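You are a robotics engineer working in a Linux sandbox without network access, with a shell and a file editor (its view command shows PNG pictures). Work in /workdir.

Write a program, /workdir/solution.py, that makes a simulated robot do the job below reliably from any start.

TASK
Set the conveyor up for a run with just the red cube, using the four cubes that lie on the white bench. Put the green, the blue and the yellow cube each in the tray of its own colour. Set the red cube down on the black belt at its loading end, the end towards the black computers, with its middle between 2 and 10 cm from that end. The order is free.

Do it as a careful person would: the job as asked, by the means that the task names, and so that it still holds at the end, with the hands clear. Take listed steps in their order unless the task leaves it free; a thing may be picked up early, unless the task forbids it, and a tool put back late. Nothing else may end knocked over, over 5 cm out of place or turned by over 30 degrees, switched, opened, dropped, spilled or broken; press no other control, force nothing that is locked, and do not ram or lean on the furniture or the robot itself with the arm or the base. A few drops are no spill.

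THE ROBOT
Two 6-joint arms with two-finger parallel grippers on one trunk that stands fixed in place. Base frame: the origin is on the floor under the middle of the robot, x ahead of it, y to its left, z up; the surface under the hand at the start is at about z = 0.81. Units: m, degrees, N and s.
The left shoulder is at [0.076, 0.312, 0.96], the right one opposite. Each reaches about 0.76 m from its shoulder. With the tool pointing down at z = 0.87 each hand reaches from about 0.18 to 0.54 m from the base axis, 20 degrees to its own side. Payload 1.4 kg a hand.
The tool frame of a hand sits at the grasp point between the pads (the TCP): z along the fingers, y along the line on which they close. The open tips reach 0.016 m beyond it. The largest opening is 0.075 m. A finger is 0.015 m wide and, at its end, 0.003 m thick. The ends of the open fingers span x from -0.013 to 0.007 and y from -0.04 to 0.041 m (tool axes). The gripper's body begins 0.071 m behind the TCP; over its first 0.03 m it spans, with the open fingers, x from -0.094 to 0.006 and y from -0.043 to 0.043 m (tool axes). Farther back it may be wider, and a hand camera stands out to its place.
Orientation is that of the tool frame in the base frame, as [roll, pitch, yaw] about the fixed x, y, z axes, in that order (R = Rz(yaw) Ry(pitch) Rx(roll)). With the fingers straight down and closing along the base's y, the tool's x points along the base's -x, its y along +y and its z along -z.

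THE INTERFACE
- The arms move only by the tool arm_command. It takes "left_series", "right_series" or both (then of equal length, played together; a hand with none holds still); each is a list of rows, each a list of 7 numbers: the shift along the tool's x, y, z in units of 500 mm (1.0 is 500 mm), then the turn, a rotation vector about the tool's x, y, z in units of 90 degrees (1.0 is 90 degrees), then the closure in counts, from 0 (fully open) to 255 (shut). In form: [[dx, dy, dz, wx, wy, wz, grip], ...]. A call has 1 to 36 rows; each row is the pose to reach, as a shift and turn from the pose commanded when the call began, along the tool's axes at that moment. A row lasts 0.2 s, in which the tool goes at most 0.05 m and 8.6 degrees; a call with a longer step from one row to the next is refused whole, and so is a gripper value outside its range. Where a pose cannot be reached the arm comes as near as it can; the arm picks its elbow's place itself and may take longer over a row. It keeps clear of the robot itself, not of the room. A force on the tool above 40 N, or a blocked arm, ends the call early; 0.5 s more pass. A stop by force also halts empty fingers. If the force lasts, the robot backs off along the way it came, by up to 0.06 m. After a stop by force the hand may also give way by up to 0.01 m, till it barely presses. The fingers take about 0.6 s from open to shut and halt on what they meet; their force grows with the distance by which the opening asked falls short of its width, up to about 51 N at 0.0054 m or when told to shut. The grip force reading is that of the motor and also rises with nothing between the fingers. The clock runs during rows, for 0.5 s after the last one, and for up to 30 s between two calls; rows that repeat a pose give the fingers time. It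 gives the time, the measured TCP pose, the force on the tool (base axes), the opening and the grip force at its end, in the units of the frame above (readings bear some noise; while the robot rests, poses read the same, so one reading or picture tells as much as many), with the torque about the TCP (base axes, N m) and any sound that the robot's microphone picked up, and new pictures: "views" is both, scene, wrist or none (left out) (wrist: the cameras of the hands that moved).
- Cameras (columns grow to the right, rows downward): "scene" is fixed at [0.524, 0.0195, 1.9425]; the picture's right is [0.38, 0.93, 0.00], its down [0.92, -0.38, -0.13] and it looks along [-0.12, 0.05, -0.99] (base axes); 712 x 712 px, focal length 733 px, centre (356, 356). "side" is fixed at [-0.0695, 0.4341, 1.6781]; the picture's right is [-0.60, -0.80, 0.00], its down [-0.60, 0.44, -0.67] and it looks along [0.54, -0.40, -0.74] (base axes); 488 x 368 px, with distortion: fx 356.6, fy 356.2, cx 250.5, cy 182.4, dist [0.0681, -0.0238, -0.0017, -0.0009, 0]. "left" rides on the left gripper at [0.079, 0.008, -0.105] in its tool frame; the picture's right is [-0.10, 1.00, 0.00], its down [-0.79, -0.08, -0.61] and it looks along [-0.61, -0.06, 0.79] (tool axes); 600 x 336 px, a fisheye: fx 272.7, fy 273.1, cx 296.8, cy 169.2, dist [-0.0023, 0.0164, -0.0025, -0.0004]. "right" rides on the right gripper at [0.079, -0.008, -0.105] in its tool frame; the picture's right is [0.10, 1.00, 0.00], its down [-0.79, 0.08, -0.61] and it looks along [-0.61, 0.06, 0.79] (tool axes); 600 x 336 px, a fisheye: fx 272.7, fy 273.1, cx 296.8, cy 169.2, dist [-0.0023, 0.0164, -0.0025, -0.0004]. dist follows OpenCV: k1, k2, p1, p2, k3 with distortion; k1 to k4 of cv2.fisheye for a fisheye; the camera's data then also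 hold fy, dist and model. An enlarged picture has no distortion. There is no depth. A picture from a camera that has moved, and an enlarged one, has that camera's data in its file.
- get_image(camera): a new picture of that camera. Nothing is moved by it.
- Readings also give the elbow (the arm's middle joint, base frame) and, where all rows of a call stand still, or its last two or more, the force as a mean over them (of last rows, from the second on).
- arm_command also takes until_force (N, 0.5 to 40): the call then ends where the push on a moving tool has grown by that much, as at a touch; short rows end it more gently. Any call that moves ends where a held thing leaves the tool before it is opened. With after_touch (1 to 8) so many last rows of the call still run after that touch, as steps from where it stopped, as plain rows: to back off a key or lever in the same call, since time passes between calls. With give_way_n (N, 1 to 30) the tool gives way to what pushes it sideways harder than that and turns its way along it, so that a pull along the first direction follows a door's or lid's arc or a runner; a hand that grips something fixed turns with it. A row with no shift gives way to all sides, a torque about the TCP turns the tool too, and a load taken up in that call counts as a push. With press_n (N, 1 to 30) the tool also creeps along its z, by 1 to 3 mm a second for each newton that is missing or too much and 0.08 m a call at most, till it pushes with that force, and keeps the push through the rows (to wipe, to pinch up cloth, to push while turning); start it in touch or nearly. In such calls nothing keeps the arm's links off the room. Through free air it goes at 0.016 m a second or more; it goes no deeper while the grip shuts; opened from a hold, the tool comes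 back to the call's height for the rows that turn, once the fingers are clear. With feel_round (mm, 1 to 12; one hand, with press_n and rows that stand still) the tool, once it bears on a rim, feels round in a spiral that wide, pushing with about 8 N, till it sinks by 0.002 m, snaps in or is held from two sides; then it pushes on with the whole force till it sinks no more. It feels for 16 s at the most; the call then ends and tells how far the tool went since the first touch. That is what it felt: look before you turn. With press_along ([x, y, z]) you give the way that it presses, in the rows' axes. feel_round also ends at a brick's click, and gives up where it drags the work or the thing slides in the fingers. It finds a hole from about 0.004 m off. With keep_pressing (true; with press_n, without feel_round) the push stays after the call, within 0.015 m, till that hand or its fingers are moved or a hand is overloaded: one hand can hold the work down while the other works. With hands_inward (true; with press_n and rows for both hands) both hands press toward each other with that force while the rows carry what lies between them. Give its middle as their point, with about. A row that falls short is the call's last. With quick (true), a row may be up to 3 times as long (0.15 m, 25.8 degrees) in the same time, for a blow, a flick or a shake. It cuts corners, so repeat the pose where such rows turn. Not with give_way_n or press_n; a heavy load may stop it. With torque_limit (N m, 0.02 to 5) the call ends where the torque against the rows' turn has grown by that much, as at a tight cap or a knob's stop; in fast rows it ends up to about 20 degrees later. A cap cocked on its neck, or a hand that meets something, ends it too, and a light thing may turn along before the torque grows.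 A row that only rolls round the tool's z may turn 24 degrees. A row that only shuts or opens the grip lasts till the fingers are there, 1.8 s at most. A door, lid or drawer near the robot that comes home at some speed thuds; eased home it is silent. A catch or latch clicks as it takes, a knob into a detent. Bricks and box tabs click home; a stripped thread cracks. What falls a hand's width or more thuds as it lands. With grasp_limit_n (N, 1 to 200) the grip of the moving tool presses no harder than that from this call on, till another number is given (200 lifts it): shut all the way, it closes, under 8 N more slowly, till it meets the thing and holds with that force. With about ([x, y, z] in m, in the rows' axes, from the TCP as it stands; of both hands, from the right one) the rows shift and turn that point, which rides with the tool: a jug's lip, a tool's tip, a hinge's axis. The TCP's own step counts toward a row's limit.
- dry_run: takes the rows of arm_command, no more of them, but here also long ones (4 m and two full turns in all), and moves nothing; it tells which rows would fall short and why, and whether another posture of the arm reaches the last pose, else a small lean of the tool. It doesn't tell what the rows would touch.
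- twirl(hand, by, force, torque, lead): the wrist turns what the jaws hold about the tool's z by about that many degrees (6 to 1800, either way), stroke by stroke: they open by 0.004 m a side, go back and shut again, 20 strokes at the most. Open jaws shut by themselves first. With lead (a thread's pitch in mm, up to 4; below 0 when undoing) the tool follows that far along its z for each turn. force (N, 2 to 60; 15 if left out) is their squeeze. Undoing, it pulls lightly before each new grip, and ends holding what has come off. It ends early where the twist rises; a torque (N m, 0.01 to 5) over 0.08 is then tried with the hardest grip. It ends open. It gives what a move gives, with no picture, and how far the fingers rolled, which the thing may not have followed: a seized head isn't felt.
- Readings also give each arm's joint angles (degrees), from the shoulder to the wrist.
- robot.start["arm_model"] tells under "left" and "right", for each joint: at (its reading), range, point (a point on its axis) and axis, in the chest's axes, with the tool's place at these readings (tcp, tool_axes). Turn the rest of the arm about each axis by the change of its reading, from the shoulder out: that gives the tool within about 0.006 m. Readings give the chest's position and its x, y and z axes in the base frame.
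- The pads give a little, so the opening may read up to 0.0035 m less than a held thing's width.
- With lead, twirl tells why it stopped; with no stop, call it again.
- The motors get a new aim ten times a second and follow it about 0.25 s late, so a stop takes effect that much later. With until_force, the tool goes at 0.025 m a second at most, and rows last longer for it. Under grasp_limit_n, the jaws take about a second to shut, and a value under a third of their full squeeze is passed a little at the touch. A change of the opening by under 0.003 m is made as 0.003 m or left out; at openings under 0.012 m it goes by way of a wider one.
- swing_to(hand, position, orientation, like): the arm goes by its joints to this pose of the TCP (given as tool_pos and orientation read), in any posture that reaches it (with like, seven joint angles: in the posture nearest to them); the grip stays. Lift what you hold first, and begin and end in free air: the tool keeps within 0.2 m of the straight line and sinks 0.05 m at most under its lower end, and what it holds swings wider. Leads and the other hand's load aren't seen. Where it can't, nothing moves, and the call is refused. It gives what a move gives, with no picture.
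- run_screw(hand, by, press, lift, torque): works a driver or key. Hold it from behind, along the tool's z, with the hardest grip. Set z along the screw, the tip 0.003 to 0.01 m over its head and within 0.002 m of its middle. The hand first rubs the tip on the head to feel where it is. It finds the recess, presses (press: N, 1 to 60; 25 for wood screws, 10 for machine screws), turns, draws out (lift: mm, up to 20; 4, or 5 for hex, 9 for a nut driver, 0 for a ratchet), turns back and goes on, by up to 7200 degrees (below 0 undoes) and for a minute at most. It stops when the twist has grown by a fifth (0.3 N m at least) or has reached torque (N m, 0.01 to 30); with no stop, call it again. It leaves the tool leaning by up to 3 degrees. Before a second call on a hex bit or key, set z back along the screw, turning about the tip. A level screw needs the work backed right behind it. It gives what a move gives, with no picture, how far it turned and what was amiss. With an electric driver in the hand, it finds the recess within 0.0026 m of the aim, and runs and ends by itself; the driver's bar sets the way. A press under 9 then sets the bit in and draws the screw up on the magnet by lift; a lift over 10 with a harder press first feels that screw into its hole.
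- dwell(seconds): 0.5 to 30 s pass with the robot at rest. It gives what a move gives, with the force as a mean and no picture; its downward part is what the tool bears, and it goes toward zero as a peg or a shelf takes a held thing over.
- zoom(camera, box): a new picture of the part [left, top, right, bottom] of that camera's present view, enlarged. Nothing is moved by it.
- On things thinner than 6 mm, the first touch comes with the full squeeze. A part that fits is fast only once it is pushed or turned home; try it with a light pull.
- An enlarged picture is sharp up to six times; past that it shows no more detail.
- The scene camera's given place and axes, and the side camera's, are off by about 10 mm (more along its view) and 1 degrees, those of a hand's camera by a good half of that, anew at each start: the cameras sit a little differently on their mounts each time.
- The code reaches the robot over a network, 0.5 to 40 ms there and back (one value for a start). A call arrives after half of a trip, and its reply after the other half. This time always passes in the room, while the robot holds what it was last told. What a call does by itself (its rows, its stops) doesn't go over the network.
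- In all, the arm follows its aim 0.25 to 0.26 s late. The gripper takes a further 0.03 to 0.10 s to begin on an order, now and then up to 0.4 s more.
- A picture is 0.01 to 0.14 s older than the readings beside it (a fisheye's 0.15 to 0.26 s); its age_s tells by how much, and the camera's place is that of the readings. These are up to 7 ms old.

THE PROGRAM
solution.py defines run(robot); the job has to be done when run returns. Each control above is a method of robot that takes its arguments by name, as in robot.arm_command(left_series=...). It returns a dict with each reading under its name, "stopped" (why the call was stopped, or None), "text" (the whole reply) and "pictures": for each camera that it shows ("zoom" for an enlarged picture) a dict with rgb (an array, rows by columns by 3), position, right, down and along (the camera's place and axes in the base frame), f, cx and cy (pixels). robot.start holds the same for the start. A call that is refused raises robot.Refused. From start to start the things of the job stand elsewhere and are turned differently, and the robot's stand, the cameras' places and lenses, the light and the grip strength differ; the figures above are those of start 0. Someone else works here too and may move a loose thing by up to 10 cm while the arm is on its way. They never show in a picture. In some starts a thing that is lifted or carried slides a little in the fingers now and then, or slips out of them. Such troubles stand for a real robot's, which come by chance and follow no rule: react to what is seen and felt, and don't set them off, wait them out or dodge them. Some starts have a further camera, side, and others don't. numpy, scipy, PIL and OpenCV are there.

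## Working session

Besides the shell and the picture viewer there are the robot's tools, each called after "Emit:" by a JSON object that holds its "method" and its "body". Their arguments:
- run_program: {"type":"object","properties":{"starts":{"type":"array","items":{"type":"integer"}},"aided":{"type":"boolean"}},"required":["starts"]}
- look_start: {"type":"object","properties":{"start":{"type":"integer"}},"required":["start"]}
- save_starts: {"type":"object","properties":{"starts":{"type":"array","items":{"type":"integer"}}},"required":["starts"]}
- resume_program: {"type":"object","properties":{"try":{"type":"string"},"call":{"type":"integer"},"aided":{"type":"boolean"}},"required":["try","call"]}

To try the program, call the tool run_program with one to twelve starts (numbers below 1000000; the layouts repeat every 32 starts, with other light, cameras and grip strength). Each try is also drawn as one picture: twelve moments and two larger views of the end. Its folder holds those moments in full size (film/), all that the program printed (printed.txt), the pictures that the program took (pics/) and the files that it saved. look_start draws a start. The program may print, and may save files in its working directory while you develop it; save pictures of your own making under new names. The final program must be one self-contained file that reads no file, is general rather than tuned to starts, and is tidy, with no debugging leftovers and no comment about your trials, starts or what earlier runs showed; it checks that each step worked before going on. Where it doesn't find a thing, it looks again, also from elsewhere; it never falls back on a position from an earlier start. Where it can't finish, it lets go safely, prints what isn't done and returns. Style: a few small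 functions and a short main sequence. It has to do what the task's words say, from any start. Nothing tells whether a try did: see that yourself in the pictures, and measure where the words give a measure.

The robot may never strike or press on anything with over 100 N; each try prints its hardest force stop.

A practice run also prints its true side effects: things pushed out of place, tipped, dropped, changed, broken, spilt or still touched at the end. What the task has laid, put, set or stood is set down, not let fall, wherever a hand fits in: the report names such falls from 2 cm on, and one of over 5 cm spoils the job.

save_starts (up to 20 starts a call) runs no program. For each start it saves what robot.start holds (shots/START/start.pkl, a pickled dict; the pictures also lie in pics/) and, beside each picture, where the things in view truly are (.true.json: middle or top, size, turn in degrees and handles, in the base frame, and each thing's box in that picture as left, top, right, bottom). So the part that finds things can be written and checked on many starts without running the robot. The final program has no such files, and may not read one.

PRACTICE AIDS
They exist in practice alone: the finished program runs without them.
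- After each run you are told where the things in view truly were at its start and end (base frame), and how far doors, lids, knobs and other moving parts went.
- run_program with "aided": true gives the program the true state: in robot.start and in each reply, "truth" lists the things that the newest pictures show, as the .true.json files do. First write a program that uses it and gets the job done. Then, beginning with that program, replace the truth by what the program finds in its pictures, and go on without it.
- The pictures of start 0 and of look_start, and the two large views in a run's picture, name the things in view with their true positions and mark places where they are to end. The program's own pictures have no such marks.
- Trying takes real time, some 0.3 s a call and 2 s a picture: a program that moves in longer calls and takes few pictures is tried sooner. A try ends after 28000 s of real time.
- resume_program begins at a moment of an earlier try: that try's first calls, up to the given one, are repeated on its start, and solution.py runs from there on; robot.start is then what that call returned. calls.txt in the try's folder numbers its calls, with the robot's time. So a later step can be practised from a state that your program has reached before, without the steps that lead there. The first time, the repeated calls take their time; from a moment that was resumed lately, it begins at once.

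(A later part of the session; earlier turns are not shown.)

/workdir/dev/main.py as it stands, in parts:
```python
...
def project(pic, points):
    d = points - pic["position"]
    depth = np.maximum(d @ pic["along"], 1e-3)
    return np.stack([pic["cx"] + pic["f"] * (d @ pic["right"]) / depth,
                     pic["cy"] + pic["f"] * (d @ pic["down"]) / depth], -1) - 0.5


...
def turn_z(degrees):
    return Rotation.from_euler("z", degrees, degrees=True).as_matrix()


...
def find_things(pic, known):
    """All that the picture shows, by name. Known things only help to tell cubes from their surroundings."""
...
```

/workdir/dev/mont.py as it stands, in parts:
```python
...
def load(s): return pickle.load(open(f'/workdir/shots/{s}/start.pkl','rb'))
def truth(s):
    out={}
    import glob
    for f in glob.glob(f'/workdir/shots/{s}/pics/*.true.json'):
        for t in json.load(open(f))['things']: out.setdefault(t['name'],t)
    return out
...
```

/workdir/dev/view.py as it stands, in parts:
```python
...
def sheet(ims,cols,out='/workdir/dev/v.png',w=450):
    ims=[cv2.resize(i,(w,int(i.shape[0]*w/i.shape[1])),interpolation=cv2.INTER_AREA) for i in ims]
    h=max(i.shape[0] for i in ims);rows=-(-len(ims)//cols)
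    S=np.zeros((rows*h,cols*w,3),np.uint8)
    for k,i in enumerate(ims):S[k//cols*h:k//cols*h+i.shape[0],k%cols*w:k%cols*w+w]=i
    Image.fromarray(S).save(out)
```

```bash
cd /workdir/dev; wc -l main.py; cat main.py
```

```text
637 main.py
"""Sort the green, blue and yellow cube into their trays and set the red cube on the belt's loading end.

The scene camera maps the bench. Each hand's camera, calibrated on its own fingertips, steers the
grasp and ties the map to the arm. After every cube, and after every surprise, the bench is mapped anew.
"""
import itertools
from collections import namedtuple

import cv2
import numpy as np
from scipy.ndimage import map_coordinates
from scipy.spatial.transform import Rotation

# The workplace (m).
BENCH, BELT, TRAY_WALL, BELT_WIDTH = 0.900, 0.955, 0.003, 0.104
CUBE = np.array([0.025, 0.025, 0.025])
TRAY = np.array([0.095, 0.095, 0.032])
WORK_AREA = ([0.28, -0.42], [0.85, 0.56])
COLOURS = {"red": (2, 20, 0.30), "yellow": (50, 12, 0.30),  # hue, its spread, least saturation
           "green": (125, 35, 0.20), "blue": (212, 22, 0.25)}

# The hands (m).
SIDES = {"left": 1, "right": -1}
FULL_OPENING, OPENING = 0.075, 0.044
GRASP_DEPTH = 0.0085  # the cube's middle lies this far beyond the TCP
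AMPLE, SCANT = 0.020, 0.006  # margins of a pose: more is no better, less is avoided
UP = np.array([0.0, 0.0, 1.0])

Box = namedtuple("Box", "centre yaw size support", defaults=[1.0])
Pose = namedtuple("Pose", "margin heading pitch point")  # a way to hold a cube whose middle is at point
Move = namedtuple("Move", "margin colour side pick to_goal")


class Setback(Exception):
    """A step did not work out; the bench has to be looked at again."""


# ---------------------------------------------------------------- pictures

def project(pic, points):
    d = points - pic["position"]
    depth = np.maximum(d @ pic["along"], 1e-3)
    return np.stack([pic["cx"] + pic["f"] * (d @ pic["right"]) / depth,
                     pic["cy"] + pic["f"] * (d @ pic["down"]) / depth], -1) - 0.5


def on_plane(pic, point, z):
    """Where the line of sight to a point meets the height z."""
    ray = point - pic["position"]
    return pic["position"] + ray * (z - pic["position"][2]) / ray[2]


def sample(image, pixels, outside=0.0):
    return map_coordinates(image, [pixels[..., 1], pixels[..., 0]], order=1, cval=outside)


def grid(low, high, z, step=0.004):
    x, y = np.meshgrid(*(np.arange(a, b, step) for a, b in zip(low, high)), indexing="ij")
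    return np.stack([x, y, np.full(x.shape, z)], -1)


def around(point, radius):
    return grid(point[:2] - radius, point[:2] + radius, point[2]).reshape(-1, 3)


def balanced(pic):
    """The picture with the bench's white as 1."""
    rgb = cv2.GaussianBlur(pic["rgb"].astype(np.float32), (0, 0), 0.6)
    grey = rgb.min(2)
    return rgb / np.median(rgb[grey >= np.percentile(grey, 85)], axis=0).clip(1)


def colour_mask(pic, colour):
    hue, sat, val = cv2.split(cv2.cvtColor(balanced(pic), cv2.COLOR_RGB2HSV))
    middle, spread, least = COLOURS[colour]
    mask = (abs((hue - middle + 180) % 360 - 180) < spread) & (sat > least) & (sat * val > 0.06)
    return cv2.morphologyEx(mask.astype(np.uint8), cv2.MORPH_OPEN, np.ones((3, 3)))


def edge_distance(mask):
    inside, outside = (cv2.distanceTransform(m, cv2.DIST_L2, 5) for m in (mask, 1 - mask))
    return cv2.GaussianBlur(np.where(mask, 0.5 - inside, outside - 0.5).astype(np.float32), (0, 0), 0.8)


def unit_box_edges():
    """Five points on each edge of a unit box, and the normals of the two faces that meet there."""
    points, faces = [], []
    for (a, b), i, j in itertools.product(itertools.combinations(np.eye(3), 2), (-1, 1), (-1, 1)):
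        points.append([(i * a + j * b + t * np.cross(a, b)) / 2 for t in np.linspace(-0.8, 0.8, 5)])
        faces.append([i * a, j * b])
    return np.array(points), np.array(faces)


EDGE_POINTS, EDGE_FACES = unit_box_edges()


def outline(pic, size, poses):
    """Pixels along the outline of boxes, with their shares of it. A pose: x, y, z (mm), yaw, two tilts."""
    tilt = Rotation.from_rotvec(poses[:, [4, 5, 3]] * [1, 1, 0], degrees=True)
    axes = (tilt * Rotation.from_euler("z", poses[:, 3:4], degrees=True)).as_matrix()
    centres = poses[:, :3] / 1000
    eye = np.einsum("nk,nkj->nj", pic["position"] - centres, axes)
    facing = np.einsum("nk,efk->nef", eye, EDGE_FACES) > abs(EDGE_FACES) @ size / 2
    pixels = project(pic, centres[:, None, None] + (EDGE_POINTS * size) @ axes.transpose(0, 2, 1)[:, None])
    length = np.linalg.norm(pixels[:, :, 0] - pixels[:, :, -1], axis=-1)
    share = np.repeat((facing[..., 0] != facing[..., 1]) * length, 5, axis=1)
    return pixels.reshape(len(poses), -1, 2), share / share.sum(1, keepdims=True).clip(1e-9)


def fit_box(pic, mask, size, centres, least_support):
    """The box near one of the centres whose outline follows the mask's best, or None."""
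    centres = centres[sample(mask, project(pic, centres)) > 0]
    if not len(centres):
        return None
    pixel = 1000 * np.linalg.norm(centres.mean(0) - pic["position"]) / pic["f"]
    field = edge_distance(mask) * pixel
    fine = max(0.6, 1.2 * pixel) + 8 * (size[0] - CUBE[0])
    prior = np.array([0, 0, 1 / 25, 0, 1 / 4, 1 / 4]) ** 2

    def gaps(poses):
        pixels, share = outline(pic, size, poses)
        return sample(field, pixels, 1e3), share

    def seed(yaw):
        poses = np.column_stack([centres * 1000, np.tile([yaw, 0, 0], (len(centres), 1))])
        gap, share = gaps(poses)
        cost = (np.minimum(abs(gap), 6) * share).sum(1)
        return cost.min(), poses[cost.argmin()]

    def refine(start):
        pose = start
        for tolerance in np.geomspace(5, fine, 14):
            gap, share = gaps(pose + 0.1 * np.vstack([np.zeros(6), np.eye(6)]))
            slope = (gap[1:] - gap[0]) / 0.1
            pull = slope * share[0] / (1 + (gap[0] / tolerance) ** 2) ** 2 * 30 / fine ** 2
            pose = pose - np.linalg.solve(pull @ slope.T + np.diag(prior + 0.01),
                                          pull @ gap[0] + prior * (pose - start))
        gap, share = gaps(pose[None])
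        return Box(pose[:3] / 1000, pose[3] % 90, size, (share / (1 + (gap / (1.5 * fine)) ** 4)).sum())

    seeds = sorted(map(seed, range(0, 90, 10)), key=lambda s: s[0])[:4]
    best = max((refine(pose) for _, pose in seeds), key=lambda box: box.support)
    return best if best.support >= least_support else None


def find_belt(pic):
    """The belt's end on the robot's right, where the computers stand: dark between bright rails."""
    step, light = 0.002, balanced(pic)[..., 0].clip(0, 0.7)
    across, along = np.meshgrid(np.arange(-30, 31) * step, np.arange(-5, 90) * step, indexing="ij")
    belt = (abs(across) < BELT_WIDTH / 2) & (along > 0)
    rails = (abs(across) > BELT_WIDTH / 2) & (along > 0.06)
    end = (abs(across) < BELT_WIDTH / 2) * (abs(along) < 0.011) * -np.sign(along)
    kernel = np.float32(0.7 * (rails / rails.sum() - belt / belt.sum()) + 0.6 * end / abs(end).sum())
    found = []
    for yaw in range(-12, 13):
        points = grid([0.45, -0.45], [1.0, 0.45], BELT, step) @ turn_z(yaw).T
        score = cv2.matchTemplate(sample(light, project(pic, points), 0.3), kernel, cv2.TM_CCORR)
        i, j = np.unravel_index(score.argmax(), score.shape)
        found.append(Box(points[i + 30, j + 5], yaw, None, score.max()))
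    best = max(found, key=lambda box: box.support)
    return best if best.support > 0.27 else None


def find_fingertip(pic, guess):
    """The pixel of the dark, colourless finger's point near the guessed pixel, or None."""
    rgb = balanced(pic)
    dark = (rgb.max(2) < 0.58) & (np.ptp(rgb, axis=2) < 0.05 + 0.15 * rgb.max(2))
    reach = int(0.13 * pic["f"])
    left, top = np.maximum(guess - reach, 0).astype(int)
    window = dark[top:top + int(2.4 * reach), left:left + 2 * reach].astype(np.uint8)
    count, labels, stats, _ = cv2.connectedComponentsWithStats(
        cv2.morphologyEx(window, cv2.MORPH_OPEN, np.ones((3, 3))))
    if count < 2:
        return None
    rows, columns = np.nonzero(labels == 1 + stats[1:, cv2.CC_STAT_AREA].argmax())
    pointed = np.count_nonzero(rows < rows.min() + 0.2 * reach) < 0.06 * reach ** 2
    if rows.min() == 0 or not pointed:
        return None
    return np.array([left + columns[rows <= rows.min() + 1].mean(), top + rows.min() - 0.5])


# ---------------------------------------------------------------- the map

def turn_z(degrees):
    return Rotation.from_euler("z", degrees, degrees=True).as_matrix()


def local(box, points):
    return (points - box.centre) @ turn_z(box.yaw)


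def quarter_turn(angle):
    """The same turn of a square, between -45 and 45 degrees."""
    return (angle + 45) % 90 - 45


def within(box, points, margin=0.0):
    return (abs(local(box, points)[..., :2]) < box.size[:2] / 2 + margin).all(-1)


def conveyor_parts(belt):
    """The conveyor's body and the guides that stand above its belt."""
    def part(start, width, top):
        middle = belt.centre + turn_z(belt.yaw) @ [0, (start + 0.66) / 2, 0]
        return Box(np.r_[middle[:2], (BENCH + top) / 2], belt.yaw, np.array([width, 0.66 - start, top - BENCH]))
    return {"conveyor": part(0, 0.15, BELT), "guides": part(0.155, 0.15, BELT + 0.027)}


def find_cube(pic, colour, world):
    """A cube on the bench, in another colour's tray or on the belt."""
    mask, found = colour_mask(pic, colour), []
    for floor in (BENCH, BELT) if "belt" in world else (BENCH,):
        height = floor + CUBE[2] / 2
        centres = grid(*WORK_AREA, height).reshape(-1, 3)
        if "belt" in world:
            centres = centres[within(world["conveyor"], centres) == (floor == BELT)]
            centres = centres[local(world["belt"], centres)[:, 0] < BELT_WIDTH / 2]
        if colour + " tray" in world:
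            centres = centres[~within(world[colour + " tray"], centres, 0.006)]
        cube = fit_box(pic, mask, CUBE, centres, 0.8)
        if cube:
            found.append(cube._replace(centre=on_plane(pic, cube.centre, height)))
    return max(found, key=lambda box: box.support, default=None)


def find_things(pic, known):
    """All that the picture shows, by name. Known things only help to tell cubes from their surroundings."""
    things = {}
    belt = known.get("belt") or find_belt(pic)
    if belt:
        things.update(conveyor_parts(belt), belt=belt)
    for colour in ("green", "blue", "yellow"):
        centres = grid(*WORK_AREA, BENCH + TRAY[2] / 2).reshape(-1, 3)
        tray = fit_box(pic, colour_mask(pic, colour), TRAY, centres, 0.68)
        if tray:
            things[colour + " tray"] = tray._replace(centre=on_plane(pic, tray.centre, centres[0, 2]))
    for colour in COLOURS:
        cube = find_cube(pic, colour, {**known, **things})
        if cube:
            things[colour + " cube"] = cube
    return things


def scene_picture(robot):
    return robot.get_image(camera="scene")["pictures"]["scene"]


def update_map(robot, world, held=None):
    """Take in what the scene camera sees past the arm. True if something has been moved."""
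    seen = find_things(scene_picture(robot), world)
    moved = {name: box for name, box in seen.items() if name != held and name in world
             and (np.linalg.norm(box.centre - world[name].centre) > 0.008
                  or abs(quarter_turn(box.yaw - world[name].yaw)) > 12)}
    world.update(moved)
    for name in moved:
        print(f"the {name} has been moved")
    return bool(moved)


def at_goal(world, colour):
    cube = world.get(colour + " cube")
    if colour != "red":
        return False
    if cube is None or "belt" not in world:
        return False
    across, along, _ = local(world["belt"], cube.centre)
    return cube.centre[2] > BELT and 0.042 < along < 0.095 and abs(across) < 0.038


# ---------------------------------------------------------------- planning

def tool_axes(heading, pitch):
    """Tool frames that close level, with the fingers pitched down from the level heading."""
    a, p = np.broadcast_arrays(np.radians(heading), np.radians(pitch))
    z = np.stack([np.cos(a) * np.cos(p), np.sin(a) * np.cos(p), -np.sin(p)], -1)
    y = np.stack([-np.sin(a), np.cos(a), 0 * a], -1)
    return np.stack([np.cross(y, z), y, z], -1)


def arm_base(side):
    return np.array([0.06, 0.3 * SIDES[side], 0.96])


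def bearing(side, point):
    d = point - arm_base(side)
    return np.degrees(np.arctan2(d[..., 1], d[..., 0]))


def spare_reach(side, axes, tcp):
    """How much farther the elbow could stretch; negative where the arm cannot take the pose."""
    upper, fore = 0.264, 0.2522
    wrist = tcp - 0.1663 * axes[..., 2] - 0.044 * axes[..., 0] - arm_base(side)
    radius = np.hypot(wrist[..., 0], wrist[..., 1])
    link = np.arctan2((axes[..., :2, 2] * wrist[..., :2]).sum(-1) / radius, axes[..., 2, 2]) % (2 * np.pi)
    out, up = radius - 0.02 - 0.074 * np.sin(link), wrist[..., 2] - 0.074 * np.cos(link)
    span = np.hypot(out, up)
    forearm = np.arctan2(out, up) + np.arccos(((span ** 2 + fore ** 2 - upper ** 2) / (2 * span * fore)).clip(-1, 1))
    wrist_bend = np.degrees(link - forearm) - 13.8
    return np.where((abs(wrist_bend) < 84) & (span > 0.16), upper + fore - span, -1.0)


def hand_points(side):
    """Points on the fingers and body, and on the camera with its stalk (tool frame)."""
    z = np.linspace(0.016, -0.072, 12)
    back = np.interp(-z, [-0.016, 0.04, 0.07], [-0.009, -0.046, -0.094])
    thick = np.interp(-z, [-0.016, 0.04, 0.058], [0.003, 0.013, 0.025])
    fingers = [[x, s * (OPENING / 2 + t), level] for level, b, t in zip(z, back, thick)
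               for x in (0.006, b / 2, b) for s in (-1, 1)]
    body = list(itertools.product((0.006, -0.094), (-0.043, 0, 0.043), (-0.075, -0.1)))
    corners = np.array(list(itertools.product((-0.012, 0, 0.012), repeat=3)))
    camera = corners @ [[0.79, 0, 0.61], [0, 1, 0], [-0.61, 0, 0.79]] + [0.087, 0.008 * SIDES[side], -0.118]
    stalk = [[x, 0, -0.11] for x in (0.02, 0.04, 0.06)]
    return np.array(fingers + body), np.vstack([camera, stalk])


def distance(name, box, points):
    """From points to a thing that stands on the bench; trays are hollow."""
    d = local(box, points)
    q = abs(d[..., :2]) - box.size[:2] / 2
    level = np.linalg.norm(q.clip(0), axis=-1) + q.max(-1).clip(None, 0)
    if "tray" in name:
        level = abs(level + TRAY_WALL / 2) - TRAY_WALL / 2
    above = d[..., 2] - box.size[2] / 2
    return np.hypot(level.clip(0), above.clip(0)) + np.maximum(level, above).clip(None, 0)


def rate_poses(arm, world, colour, points, headings, pitches):
    """Every reachable combination, with its margin: the least of its clearances and its spare reach."""
    i, heading, pitch = (v.ravel() for v in np.meshgrid(np.arange(len(points)), headings, pitches))
    point, axes = points[i], tool_axes(heading, pitch)
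    tcp = point - GRASP_DEPTH * axes[..., 2]
    spare = spare_reach(arm.side, axes, tcp + arm.shift)
    askew = abs((heading - bearing(arm.side, point) + 180) % 360 - 180)
    keep = (spare > 0.003) & (askew < 75)
    point, axes, tcp, heading, pitch, spare, askew = (v[keep] for v in (point, axes, tcp, heading, pitch, spare, askew))
    fingers, camera = (tcp[:, None] + p @ axes.transpose(0, 2, 1) for p in hand_points(arm.side))
    margin = np.minimum(0.006 + 1.2 * spare, camera[..., 2].min(1) - BENCH)
    for name, box in world.items():
        if name not in ("belt", colour + " cube"):
            margin = np.minimum(margin, distance(name, box, camera).min(1))
            if box.centre[2] + box.size[2] / 2 > points[0, 2] - CUBE[2] / 2 + 0.005:
                margin = np.minimum(margin, distance(name, box, fingers).min(1) + 0.003)
    return [Pose(*values) for values in zip(margin.clip(None, AMPLE) - 2e-5 * askew, heading, pitch, point)]


def pick_poses(arm, world, colour):
    cube = world[colour + " cube"]
    headings = [cube.yaw + face + twist for face in (-180, -90, 0, 90) for twist in (-8, 0, 8)]
    poses = rate_poses(arm, world, colour, cube.centre[None], headings, np.arange(10, 86, 2))
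    return [p._replace(margin=p.margin - 4e-4 * abs(quarter_turn(p.heading - cube.yaw))) for p in poses]


def goal_poses(arm, world, colour):
    if colour != "red":
        point = np.r_[world[colour + " tray"].centre[:2], BENCH + TRAY_WALL + CUBE[2] / 2]
        return rate_poses(arm, world, colour, point[None], np.arange(-100, 101, 5), np.arange(30, 86, 2))
    belt = world["belt"]
    spots = np.array(list(itertools.product((-0.025, -0.018, -0.011), (0.058, 0.066, 0.074), [CUBE[2] / 2 + 0.003])))
    poses = rate_poses(arm, world, colour, belt.centre + spots @ turn_z(belt.yaw).T,
                       np.arange(-60, 61, 4), np.arange(10, 50))
    return [p._replace(margin=p.margin - 0.2 * np.linalg.norm(local(belt, p.point)[:2] - [-0.011, 0.066])) for p in poses]


def with_tilt(place, pick):
    """A placing's margin, less a toll for tilting the cube against how it was picked up."""
    tilt = abs(place.pitch - pick.pitch)
    return place.margin - 1e-4 * tilt - (tilt > 32)


def best_per_pitch(poses):
    return list({p.pitch: p for p in sorted(poses, key=lambda p: p.margin)}.values())


def direct_move(arm, world, colour, goals):
    moves = [Move(-1, colour, arm.side, None, True)]
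    for pick, place in itertools.product(best_per_pitch(pick_poses(arm, world, colour)), goals):
        tight, easy = sorted((pick.margin, with_tilt(place, pick)))
        moves.append(Move(0.8 * tight + 0.2 * easy + 1e-5 * pick.pitch, colour, arm.side, pick, True))
    return max(moves, key=lambda m: m.margin)


def bench_poses(arm, world, colour, pitch):
    """Ways to set a cube down on the free bench in front of the conveyor."""
    spots = grid([-0.26, -0.06], [-0.13, 0.34], BENCH + CUBE[2] / 2 - BELT, 0.04).reshape(-1, 3)
    spots = world["belt"].centre + spots @ turn_z(world["belt"].yaw).T
    for name, box in world.items():
        if name not in ("belt", colour + " cube"):
            spots = spots[~within(box, spots, 0.03)]
    return rate_poses(arm, world, colour, spots, np.arange(-60, 61, 20), [pitch]) if len(spots) else []


def relay_pose(arm, arms, world, colour, pitch):
    """The place on the bench from which the cube can best be taken on to its goal, or None."""
    goals = {a: best_per_pitch(goal_poses(a, world, colour)) for a in arms.values()}
    rated = []
    for pose in bench_poses(arm, world, colour, pitch):
        if pose.margin > SCANT:
            after = {**world, colour + " cube": Box(pose.point, pose.heading % 90, CUBE)}
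            onward = max(direct_move(a, after, colour, goals[a]).margin if goals[a] else -1 for a in goals)
            rated.append(pose._replace(margin=min(pose.margin, onward) + 0.01 * pose.margin))
    return max(rated, key=lambda p: p.margin, default=None)


def plan(arms, world, colours):
    """The move with the widest margin: straight to a goal if that will do, else to a handier place first."""
    options = list(itertools.product(colours, arms.values()))
    moves = [direct_move(arm, world, c, best_per_pitch(goal_poses(arm, world, c))) for c, arm in options]
    if max(m.margin for m in moves) < SCANT:
        for colour, arm in options:
            pick = max(pick_poses(arm, world, colour), key=lambda p: p.margin + 1e-5 * p.pitch, default=None)
            place = pick and relay_pose(arm, arms, world, colour, pick.pitch)
            if place:
                moves.append(Move(min(pick.margin, place.margin) - SCANT / 2, colour, arm.side, pick, False))
    best = max(moves, key=lambda m: m.margin)
    return best if best.margin > -0.008 else None


# ---------------------------------------------------------------- an arm

class Arm:
    def __init__(self, robot, side):
        self.robot, self.side, self.reading = robot, side, robot.start
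        self.opening = FULL_OPENING
        self.shift = np.zeros(3)  # from the map to where this arm has to be sent
        self.mount = np.zeros(3)  # the error of the camera's place, in the tool frame

    @property
    def tcp(self):
        return np.array(self.reading[self.side + "_tool_pos"])

    @property
    def axes(self):
        return Rotation.from_euler("xyz", self.reading[self.side + "_orientation"], degrees=True).as_matrix()

    @property
    def holding(self):
        return self.opening == 0 and 0.018 < self.reading[self.side + "_width"] < 0.037

    def play(self, steps, **options):
        grip = 255 * (1 - self.opening / FULL_OPENING)
        rows = [[*map(float, step), grip] for step in steps]
        self.reading = self.robot.arm_command(**{self.side + "_series": rows}, **options)

    def move(self, axes, tcp, stride=0.025, **options):
        """One smooth move. It starts from the measured pose, so repeating it takes out the arm's lag."""
        held = self.holding
        shift = self.axes.T @ (tcp - self.tcp)
        turn = Rotation.from_matrix(self.axes.T @ axes).as_rotvec(degrees=True)
        count = min(35, int(max(np.linalg.norm(shift) / stride, np.linalg.norm(turn) / 5)) + 1)
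        shares = (1 - np.cos(np.linspace(0, np.pi, count + 1)[1:])) / 2
        self.play([np.r_[shift / 0.5, turn / 90] * s for s in [*shares, 1]], **options)
        if held and not self.holding:
            raise Setback("the cube slipped out of the fingers")
        if self.reading["stopped"] and not options:
            raise Setback(f"the {self.side} arm was stopped: {self.reading['stopped']}")

    def attitude(self):
        """The tool's present heading and pitch."""
        _, y, z = self.axes.T
        return np.degrees([np.arctan2(-y[0], y[1]), np.arctan2(-z[2], z[0] * y[1] - z[1] * y[0])])

    def feasible(self, heading, pitch, tcp):
        """The tool's axes for a pose, with the fingers lifted towards level as far as the reach demands."""
        axes = tool_axes(heading, pitch - np.arange(0, 25, 0.5))
        spare = spare_reach(self.side, axes, tcp)
        return axes[np.argmax(spare.clip(None, 0.003))]

    def go(self, heading, pitch, tcp, tolerance=0.006, **options):
        for _ in range(5):
            self.move(self.feasible(heading, pitch, tcp), tcp, **options)
            if np.linalg.norm(tcp - self.tcp) < tolerance:
                break

    def rise(self, height):
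        """Go straight up until the fingertips and the camera are above that height."""
        lowest = self.tcp[2] + (np.vstack(hand_points(self.side)) @ self.axes[2]).min()
        if lowest < height:
            self.go(*self.attitude(), self.tcp + (height - lowest) * UP)

    def set_opening(self, opening):
        self.opening = opening
        self.play([np.zeros(6)] * 3)

    def park(self):
        self.rise(BELT + 0.015)
        self.go(60 * SIDES[self.side], 70, np.array([0.2, 0.55 * SIDES[self.side], 1.03]), 0.03)

    def picture(self, box):
        pic = self.robot.zoom(camera=self.side, box=box)["pictures"]["zoom"]
        return {**pic, "position": pic["position"] + self.axes @ self.mount}

    def locate(self, pic, name, world, radius):
        """A thing as this hand's camera sees it, within the radius of where the map has it, or None."""
        box = world[name]
        expected = box.centre + self.shift
        seen = fit_box(pic, colour_mask(pic, name.split()[0]), box.size, around(expected, radius), 0.6)
        if seen and np.linalg.norm(seen.centre - expected) < radius + 0.02 and abs(quarter_turn(seen.yaw - box.yaw)) < 15:
            return seen
        return None


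def fingertip_error(arm, pic):
    """The shift of the camera (tool frame) that puts both fingertips where they are seen, or None."""
    half = arm.reading[arm.side + "_width"] / 2 + 0.0012
    tips = arm.tcp + np.array([[0.0065, -half, 0.0145], [0.0065, half, 0.0145]]) @ arm.axes.T
    pixels = [find_fingertip(pic, guess) for guess in project(pic, tips)]
    if any(p is None for p in pixels):
        return None
    rays = [pic["along"] + ((u + 0.5 - pic["cx"]) * pic["right"] + (v + 0.5 - pic["cy"]) * pic["down"]) / pic["f"]
            for u, v in pixels]
    across = [np.eye(3) - np.outer(r, r) / (r @ r) for r in rays]
    error = np.linalg.solve(sum(across), sum(a @ (t - pic["position"]) for a, t in zip(across, tips)))
    miss = np.linalg.norm(across[0] @ (tips[0] - pic["position"] - error))
    return arm.axes.T @ error if miss < 0.0015 and np.linalg.norm(error) < 0.025 else None


def calibrate(arm, world):
    """Look down on the bench: find the fingertips against it, then the shift from the map to the arm."""
    names = [n for n in world if "cube" in n or "tray" in n]
    middle = np.mean([world[n].centre for n in names], axis=0)
    for swing, radius in ((8, 0.38), (0, 0.42), (16, 0.36), (-8, 0.40), (12, 0.44)):
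        heading = bearing(arm.side, middle) + swing
        arm.go(heading, 74, arm_base(arm.side) + turn_z(heading) @ [radius, 0, 0.05])
        error = fingertip_error(arm, arm.picture([180, 30, 420, 230]))
        if error is None:
            continue
        arm.mount = arm.mount + error
        pic = arm.picture([130, 0, 470, 336])
        seen = {n: arm.locate(pic, n, world, 0.07) for n in names}
        shifts = [box.centre - world[n].centre for n, box in seen.items() if box]
        if shifts:
            arm.shift = np.median(shifts, axis=0) * [1, 1, 0]
            return True
    return False


# ---------------------------------------------------------------- picking and placing

def tcp_for(arm, pose):
    return pose.point + arm.shift - GRASP_DEPTH * tool_axes(pose.heading, pose.pitch)[:, 2]


def go_over(arm, pose, height, tolerance=0.004, back=0.0, **options):
    offset = turn_z(pose.heading) @ [-back, 0, height]
    arm.go(pose.heading, pose.pitch, tcp_for(arm, pose) + offset, tolerance, **options)


def pick(arm, world, colour, pose):
    name = colour + " cube"
    arm.opening = OPENING
    for height, back, radius in ((0.07, 0.03, 0.035), (0.033, 0, 0.012)):
        go_over(arm, pose, height, back=back)
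        if back and update_map(arm.robot, world):
            raise Setback("the bench has changed")
        seen = arm.locate(arm.picture([190, 0, 410, 220]), name, world, radius)
        if seen is None:
            raise Setback(f"the {name} is not where the map has it")
        arm.shift = seen.centre - world[name].centre
    go_over(arm, pose, 0.02)
    go_over(arm, pose, 0, 0.002, stride=0.01)
    if np.linalg.norm(tcp_for(arm, pose) - arm.tcp) > 0.007:
        raise Setback(f"the hand did not get to the {name}")
    arm.set_opening(0)
    if not arm.holding:
        raise Setback(f"the fingers missed the {name}")
    arm.rise(pose.point[2] + arm.shift[2] + 0.04)


def touch_down(arm, pose):
    """Lower the cube in short steps until the hand stops following. True if that is near the right height."""
    tcp = tcp_for(arm, pose)
    go_over(arm, pose, 0.016, tolerance=1, stride=0.01)
    lag = 0.0
    while lag < 0.006 and arm.tcp[2] > tcp[2] - 0.025:
        start = arm.tcp[2]
        go_over(arm, pose, start - 0.005 - tcp[2], tolerance=1)
        lag = max(0.0, lag + 0.004 - (start - arm.tcp[2]))
    return abs(arm.tcp[2] - tcp[2]) < 0.02


def place(arm, world, colour, choose):
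    """Carry the held cube to the pose that choose() gives on the current map, and set it down."""
    tray = colour + " tray"
    for _ in range(5):
        pose = choose()
        if pose is None:
            break
        arm.rise(BENCH + TRAY[2] + 0.02 + arm.shift[2])
        go_over(arm, pose, 0.047, 0.006)
        if update_map(arm.robot, world, held=colour + " cube"):
            continue
        if tray in world and within(world[tray], pose.point):
            seen = arm.locate(arm.picture([130, 0, 470, 300]), tray, world, 0.02)
            if seen:
                arm.shift[:2] = (seen.centre - world[tray].centre)[:2]
                go_over(arm, pose, 0.04)
        if touch_down(arm, pose):
            arm.set_opening(OPENING)
            arm.rise(pose.point[2] + arm.shift[2] + 0.035)
            return
    raise Setback(f"the {colour} cube could not be set down there")


def carry_out(move, arms, world):
    arm, colour = arms[move.side], move.colour

    def goal():
        return max(goal_poses(arm, world, colour), key=lambda p: with_tilt(p, move.pick), default=None)

    def relay():
        return relay_pose(arm, arms, world, colour, move.pick.pitch)

    pick(arm, world, colour, move.pick)
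    place(arm, world, colour, goal if move.to_goal else relay)


def run(robot):
    arms = {side: Arm(robot, side) for side in SIDES}
    for arm in arms.values():
        arm.park()
    world = find_things(scene_picture(robot), {})
    for arm in arms.values():
        calibrate(arm, world)
        arm.park()
    done = set()
    for _ in range(10):
        world = find_things(scene_picture(robot), {})
        todo = [c for c in COLOURS if c + " cube" in world and not at_goal(world, c)]
        move = todo and plan(arms, world, todo)
        if not move:
            break
        try:
            carry_out(move, arms, world)
        except Setback as setback:
            print(setback)
        arms[move.side].opening = FULL_OPENING if not arms[move.side].holding else 0
        arms[move.side].park()
```

```bash
cd /workdir/dev; cat t_plan.py; echo ------; cat mont.py; echo ------; cat view.py; echo -----; cat t_scene.py; echo ----; cat base.py; ls /workdir/runs; nproc
```

```text
from main import *
from mont import load,truth
import time,sys
class A:
    def __init__(s,side):s.side=side;s.shift=np.zeros(3)
arms={s:A(s) for s in SIDES}
def tworld(s):
    t=truth(s);w={}
    for n,v in t.items():
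        if 'cube' in n or 'tray' in n:
            size=CUBE if 'cube' in n else TRAY
            w[n]=Box(np.r_[v['centre'][:2],BENCH+size[2]/2],v['yaw']%90,size)
    b=Box(np.array(t['belt loading end']['top'])+turn_z(-2)@[-0.002,-0.082,0],-2,None)
    w.update(conveyor_parts(b),belt=b);return w
def sim(w):
    todo=list(COLOURS);o=''
    for k in range(8):
        if not todo:break
        m=plan(arms,w,todo)
        if not m:o+=' STUCK '+str(todo);break
        a=arms[m.side]
        p=max(goal_poses(a,w,m.colour),key=lambda p:with_tilt(p,m.pick)) if m.to_goal else relay_pose(a,arms,w,m.colour,m.pick.pitch)
        o+=f" {m.colour[0]}{m.side[0]}{'' if m.to_goal else '*'}({m.pick.pitch}:{m.pick.margin*1000:.0f} {p.pitch}:{p.margin*1000:.0f})"
        if m.to_goal:todo.remove(m.colour);del w[m.colour+' cube']
        else:w[m.colour+' cube']=Box(p.point,p.heading%90,CUBE)
    return o
if __name__=='__main__':
    for s in range(32):
        t0=time.time();print(s,sim(tworld(s)),f'{time.time()-t0:.1f}s')
------
import pickle,json,sys,numpy as np,cv2
from PIL import Image
def load(s): return pickle.load(open(f'/workdir/shots/{s}/start.pkl','rb'))
def truth(s):
    out={}
    import glob
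    for f in glob.glob(f'/workdir/shots/{s}/pics/*.true.json'):
        for t in json.load(open(f))['things']: out.setdefault(t['name'],t)
    return out
if __name__=='__main__':
    for k in range(0,32,6):
        ims=[]
        for s in range(k,k+6):
            im=load(s)['pictures']['scene']['rgb'].copy()
            im=cv2.resize(im,(640,640),interpolation=cv2.INTER_AREA)
            cv2.putText(im,str(s),(10,30),0,1,(255,0,0),2); ims.append(im)
        Image.fromarray(np.vstack([np.hstack(ims[:3]),np.hstack(ims[3:])])).save(f'/workdir/dev/m{k}.png')
    for s in range(40):
        d=load(s);t=truth(s)
        print(s,list(d['pictures']),d['pictures']['scene']['position'],d['pictures']['scene']['rgb'].shape,d['pictures']['scene']['f'],d['left_tool_pos'],d['right_tool_pos'],t.get('belt loading end'))
------
import sys,pickle,numpy as np,cv2
from PIL import Image
def sheet(ims,cols,out='/workdir/dev/v.png',w=450):
    ims=[cv2.resize(i,(w,int(i.shape[0]*w/i.shape[1])),interpolation=cv2.INTER_AREA) for i in ims]
    h=max(i.shape[0] for i in ims);rows=-(-len(ims)//cols)
    S=np.zeros((rows*h,cols*w,3),np.uint8)
    for k,i in enumerate(ims):S[k//cols*h:k//cols*h+i.shape[0],k%cols*w:k%cols*w+w]=i
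    Image.fromarray(S).save(out)
-----
from vis import *
from mont import *
import time
np.set_printoptions(precision=1,suppress=True,linewidth=200)
t0=time.time();SU={'tray':[],'cube':[]};YE=[];SP=[]
for s in range(40):
    c=load(s)['pictures']['scene'];t=truth(s);o=f'{s:2d} ';E=[];X=[];bad=False
    for col in COLOURS:
        m=colour_mask(c,col)
        for kind,size in(('tray',TRAY),('cube',CUBE)):
            if kind=='tray' and col=='red':continue
            g=grid([0.3,-0.35],[0.68,0.5],BENCH+size[2]/2)
            f=fit_box(c,m,size,g)
            tr=t[f'{col} {kind}']
            if f is None:o+=' None';continue
            e=(on_plane(c,f.centre,g[0,2])-tr['centre'])[:2]*1000;E.append(e);X.append(tr['centre'][:2])
            ye=(f.yaw-tr['yaw']+45)%90-45;YE.append(ye);SU[kind].append(f.support)
            o+=f" {col[0]}{kind[0]} {f.support:.2f} {ye:3.0f}"
            bad|=abs(ye)>5 or f.support<0.8
    E=np.array(E);m=np.median(E,0);sp=np.linalg.norm(E-m,axis=1);SP+=list(sp)
    if bad or sp.max()>5:print(o,'off',m,'spread',sp.round(0))
print(time.time()-t0,{k:np.percentile(v,[0,5,50]).round(2).tolist() for k,v in SU.items()},np.std(YE),np.percentile(SP,[50,90,100]))
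----
import pickle
import numpy as np
from scipy.spatial.transform import Rotation as Rot

LOG=[]
def rec(name,r):
    LOG.append((name,r)); return r
def dump():
    pickle.dump(LOG,open('log.pkl','wb'))

def tool_axes(az,pitch):
    a,p=np.radians([az,pitch])
    z=np.array([np.cos(a)*np.cos(p),np.sin(a)*np.cos(p),-np.sin(p)])
    y=np.array([-np.sin(a),np.cos(a),0.])
    return np.column_stack([np.cross(y,z),y,z])

class Arm:
    def __init__(s,robot,side):
        s.robot=robot;s.side=side;s.r=robot.start
        s.R,s.p=s.read();s.grip=0
    def read(s):
        return Rot.from_euler('xyz',s.r[s.side+'_orientation'],degrees=True).as_matrix(),np.array(s.r[s.side+'_tool_pos'])
    def rows(s,R,p,step=0.03,turn=6):
        d=s.R.T@(p-s.p);w=Rot.from_matrix(s.R.T@R).as_rotvec(degrees=True)
        n=int(max(1,np.ceil(np.linalg.norm(d)/step),np.ceil(np.linalg.norm(w)/turn)))
        return [list(d*k/n/0.5)+list(w*k/n/90)+[s.grip] for k in range(1,n+1)]
    def go(s,R,p,step=0.03,turn=6,hold=1,**kw):
        p=np.array(p,float)
        rows=s.rows(R,p,step,turn);rows+=[rows[-1]]*hold
        s.r=rec('go',s.robot.arm_command(**{s.side+'_series':[[float(v) for v in r] for r in rows]},**kw))
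        s.R,s.p=R,p
        Rm,pm=s.read()
        print(s.side,'cmd',p.round(4),'err mm',((pm-p)*1000).round(1),'rot',Rot.from_matrix(Rm@R.T).as_rotvec(degrees=True).round(1),'F',s.r[s.side+'_wrist_force'],'w',s.r[s.side+'_width'],s.r[s.side+'_grip_force'],s.r['stopped'],'t',s.r['time_s'])
        return s.r
003_start3
004_start3
004_start7
2
```

View /workdir/start0/pics/000_scene.png

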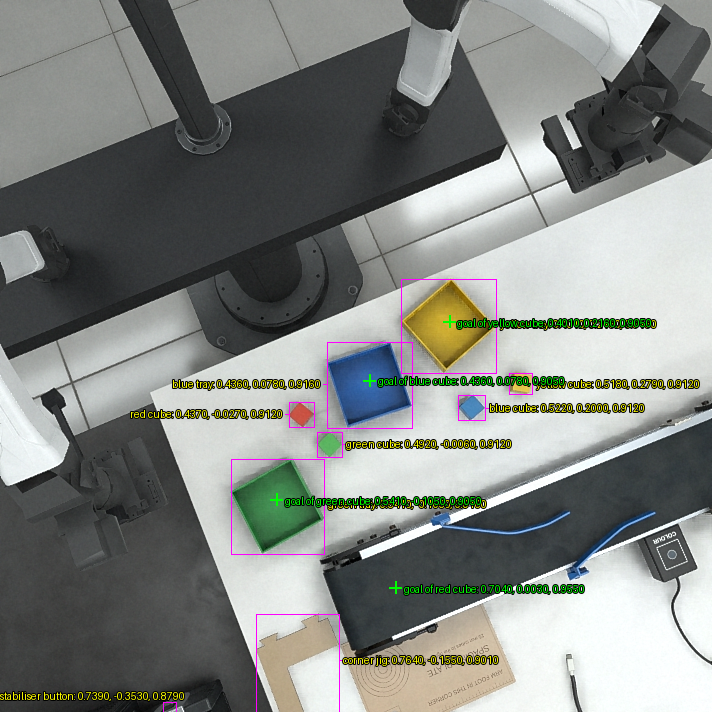

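```bash
cd /workdir/dev; cat > t_belt.py <<'E'
from main import *
from mont import *
from view import sheet
import time
np.set_printoptions(precision=1,suppress=True,linewidth=200)
ims=[]
for s in range(40):
    c=load(s)['pictures']['scene'];t=truth(s)
    w=find_things(c,{})
    off=np.median([w[n].centre-np.array(t[n]['centre']) for n in w if n in t and 'centre' in t[n]],axis=0)
    b=w.get('belt')
    tb=np.array(t['belt loading end']['top'])+turn_z(-2)@[-0.002,-0.082,0]
    print(s,None if b is None else ((b.centre-off-tb)[:2]*1000,b.yaw,round(float(b.support),2)),off[:2]*1000)
    if s in(23,7,15,31):
        im=c['rgb'].copy()
        p=project(c,b.centre).astype(int);cv2.circle(im,tuple(map(int,p)),5,(255,0,255),2);ims.append(im)
sheet(ims,2,w=600)
E
python t_belt.py
```

```text
0 (array([-0.7,  4.3]), -1, 0.42) [ 6.3 -5.8]
1 (array([-1.3, -1.6]), -2, 0.43) [ -8.  -11.5]
2 (array([ 0.7, -6.2]), -2, 0.4) [ 9.6 -7.5]
3 (array([-2.5, -0.4]), -3, 0.42) [-17.1  13. ]
4 (array([1.4, 4. ]), -2, 0.35) [ 28.7 -18.4]
5 (array([-1.2, -9.4]), -3, 0.37) [-1.6 21. ]
6 (array([ 0.6, -6.1]), -2, 0.38) [-20.9  -8.5]
7 (array([-2.3,  2.9]), -3, 0.39) [  1.7 -11.3]
8 (array([-0.5, -5.8]), -2, 0.38) [ 14.2 -18. ]
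9 (array([-3.3, -6. ]), -3, 0.4) [ 1.6 -9.8]
10 (array([-2.1,  0. ]), -3, 0.4) [-22.3  -1.2]
11 (array([ 5.6, -5. ]), -3, 0.37) [ 6.5 -4.2]
12 (array([-0.5, -3.6]), -2, 0.4) [ 48.4 -23.7]
13 (array([0.6, 0.9]), -3, 0.4) [-16.2  -2.7]
14 (array([0.5, 4.4]), -2, 0.39) [-2.9 10.3]
15 (array([-1.4, -4.1]), -3, 0.37) [ 7.5 11.4]
16 (array([-1.8, -1.4]), -2, 0.39) [ 7.2 19.9]
17 (array([-3.9, -2.3]), -3, 0.38) [ 9.1 15.5]
18 (array([-3. ,  3.3]), -3, 0.41) [14.9 -0.4]
19 (array([0.6, 3. ]), -2, 0.37) [14.3 -8.9]
20 (array([1.4, 3.7]), -1, 0.38) [10.3 -0.1]
21 (array([-3.7, -1. ]), -3, 0.41) [18.  -0.1]
22 (array([-3.7,  6.9]), -2, 0.4) [ 10.1 -18.4]
23 (array([-259.2,  144.3]), -3, 0.36) [26.6 -6.6]
24 (array([ 1.6, -2.2]), -4, 0.38) [17.5 -6.9]
25 (array([1.6, 3.2]), -2, 0.39) [ -7.6 -20.3]
26 (array([-2.2,  0.3]), -3, 0.38) [ 8.3 -9.2]
27 (array([-2. , -6.5]), -3, 0.4) [ 29.3 -17.5]
28 (array([-2.8, -8.8]), -4, 0.35) [  3.  -34.9]
29 (array([1.3, 0.3]), -2, 0.39) [-8.7  0.6]
30 (array([-2.1, -2.4]), -3, 0.44) [-1.9 -7.9]
31 (array([-3.1, -4.1]), -3, 0.42) [10.1 15.4]
32 (array([-1.1,  1.3]), -3, 0.39) [-3.9 25.2]
33 (array([-0.7,  0.9]), -3, 0.41) [-2.5  4.7]
34 (array([-3.4, -0.4]), -2, 0.41) [20.7 16.4]
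35 (array([ 2.5, -1.8]), -2, 0.42) [2.1 2.3]
36 (array([-0.7, -3.2]), -2, 0.4) [ 4.9 -6.3]
37 (array([-6.1, -3.9]), -4, 0.38) [-6.5 -7.1]
38 (array([0.4, 1.1]), -2, 0.44) [ 3.8 -4.5]
39 (array([ 0.1, -0.8]), -2, 0.41) [ -4.  -10.4]
```

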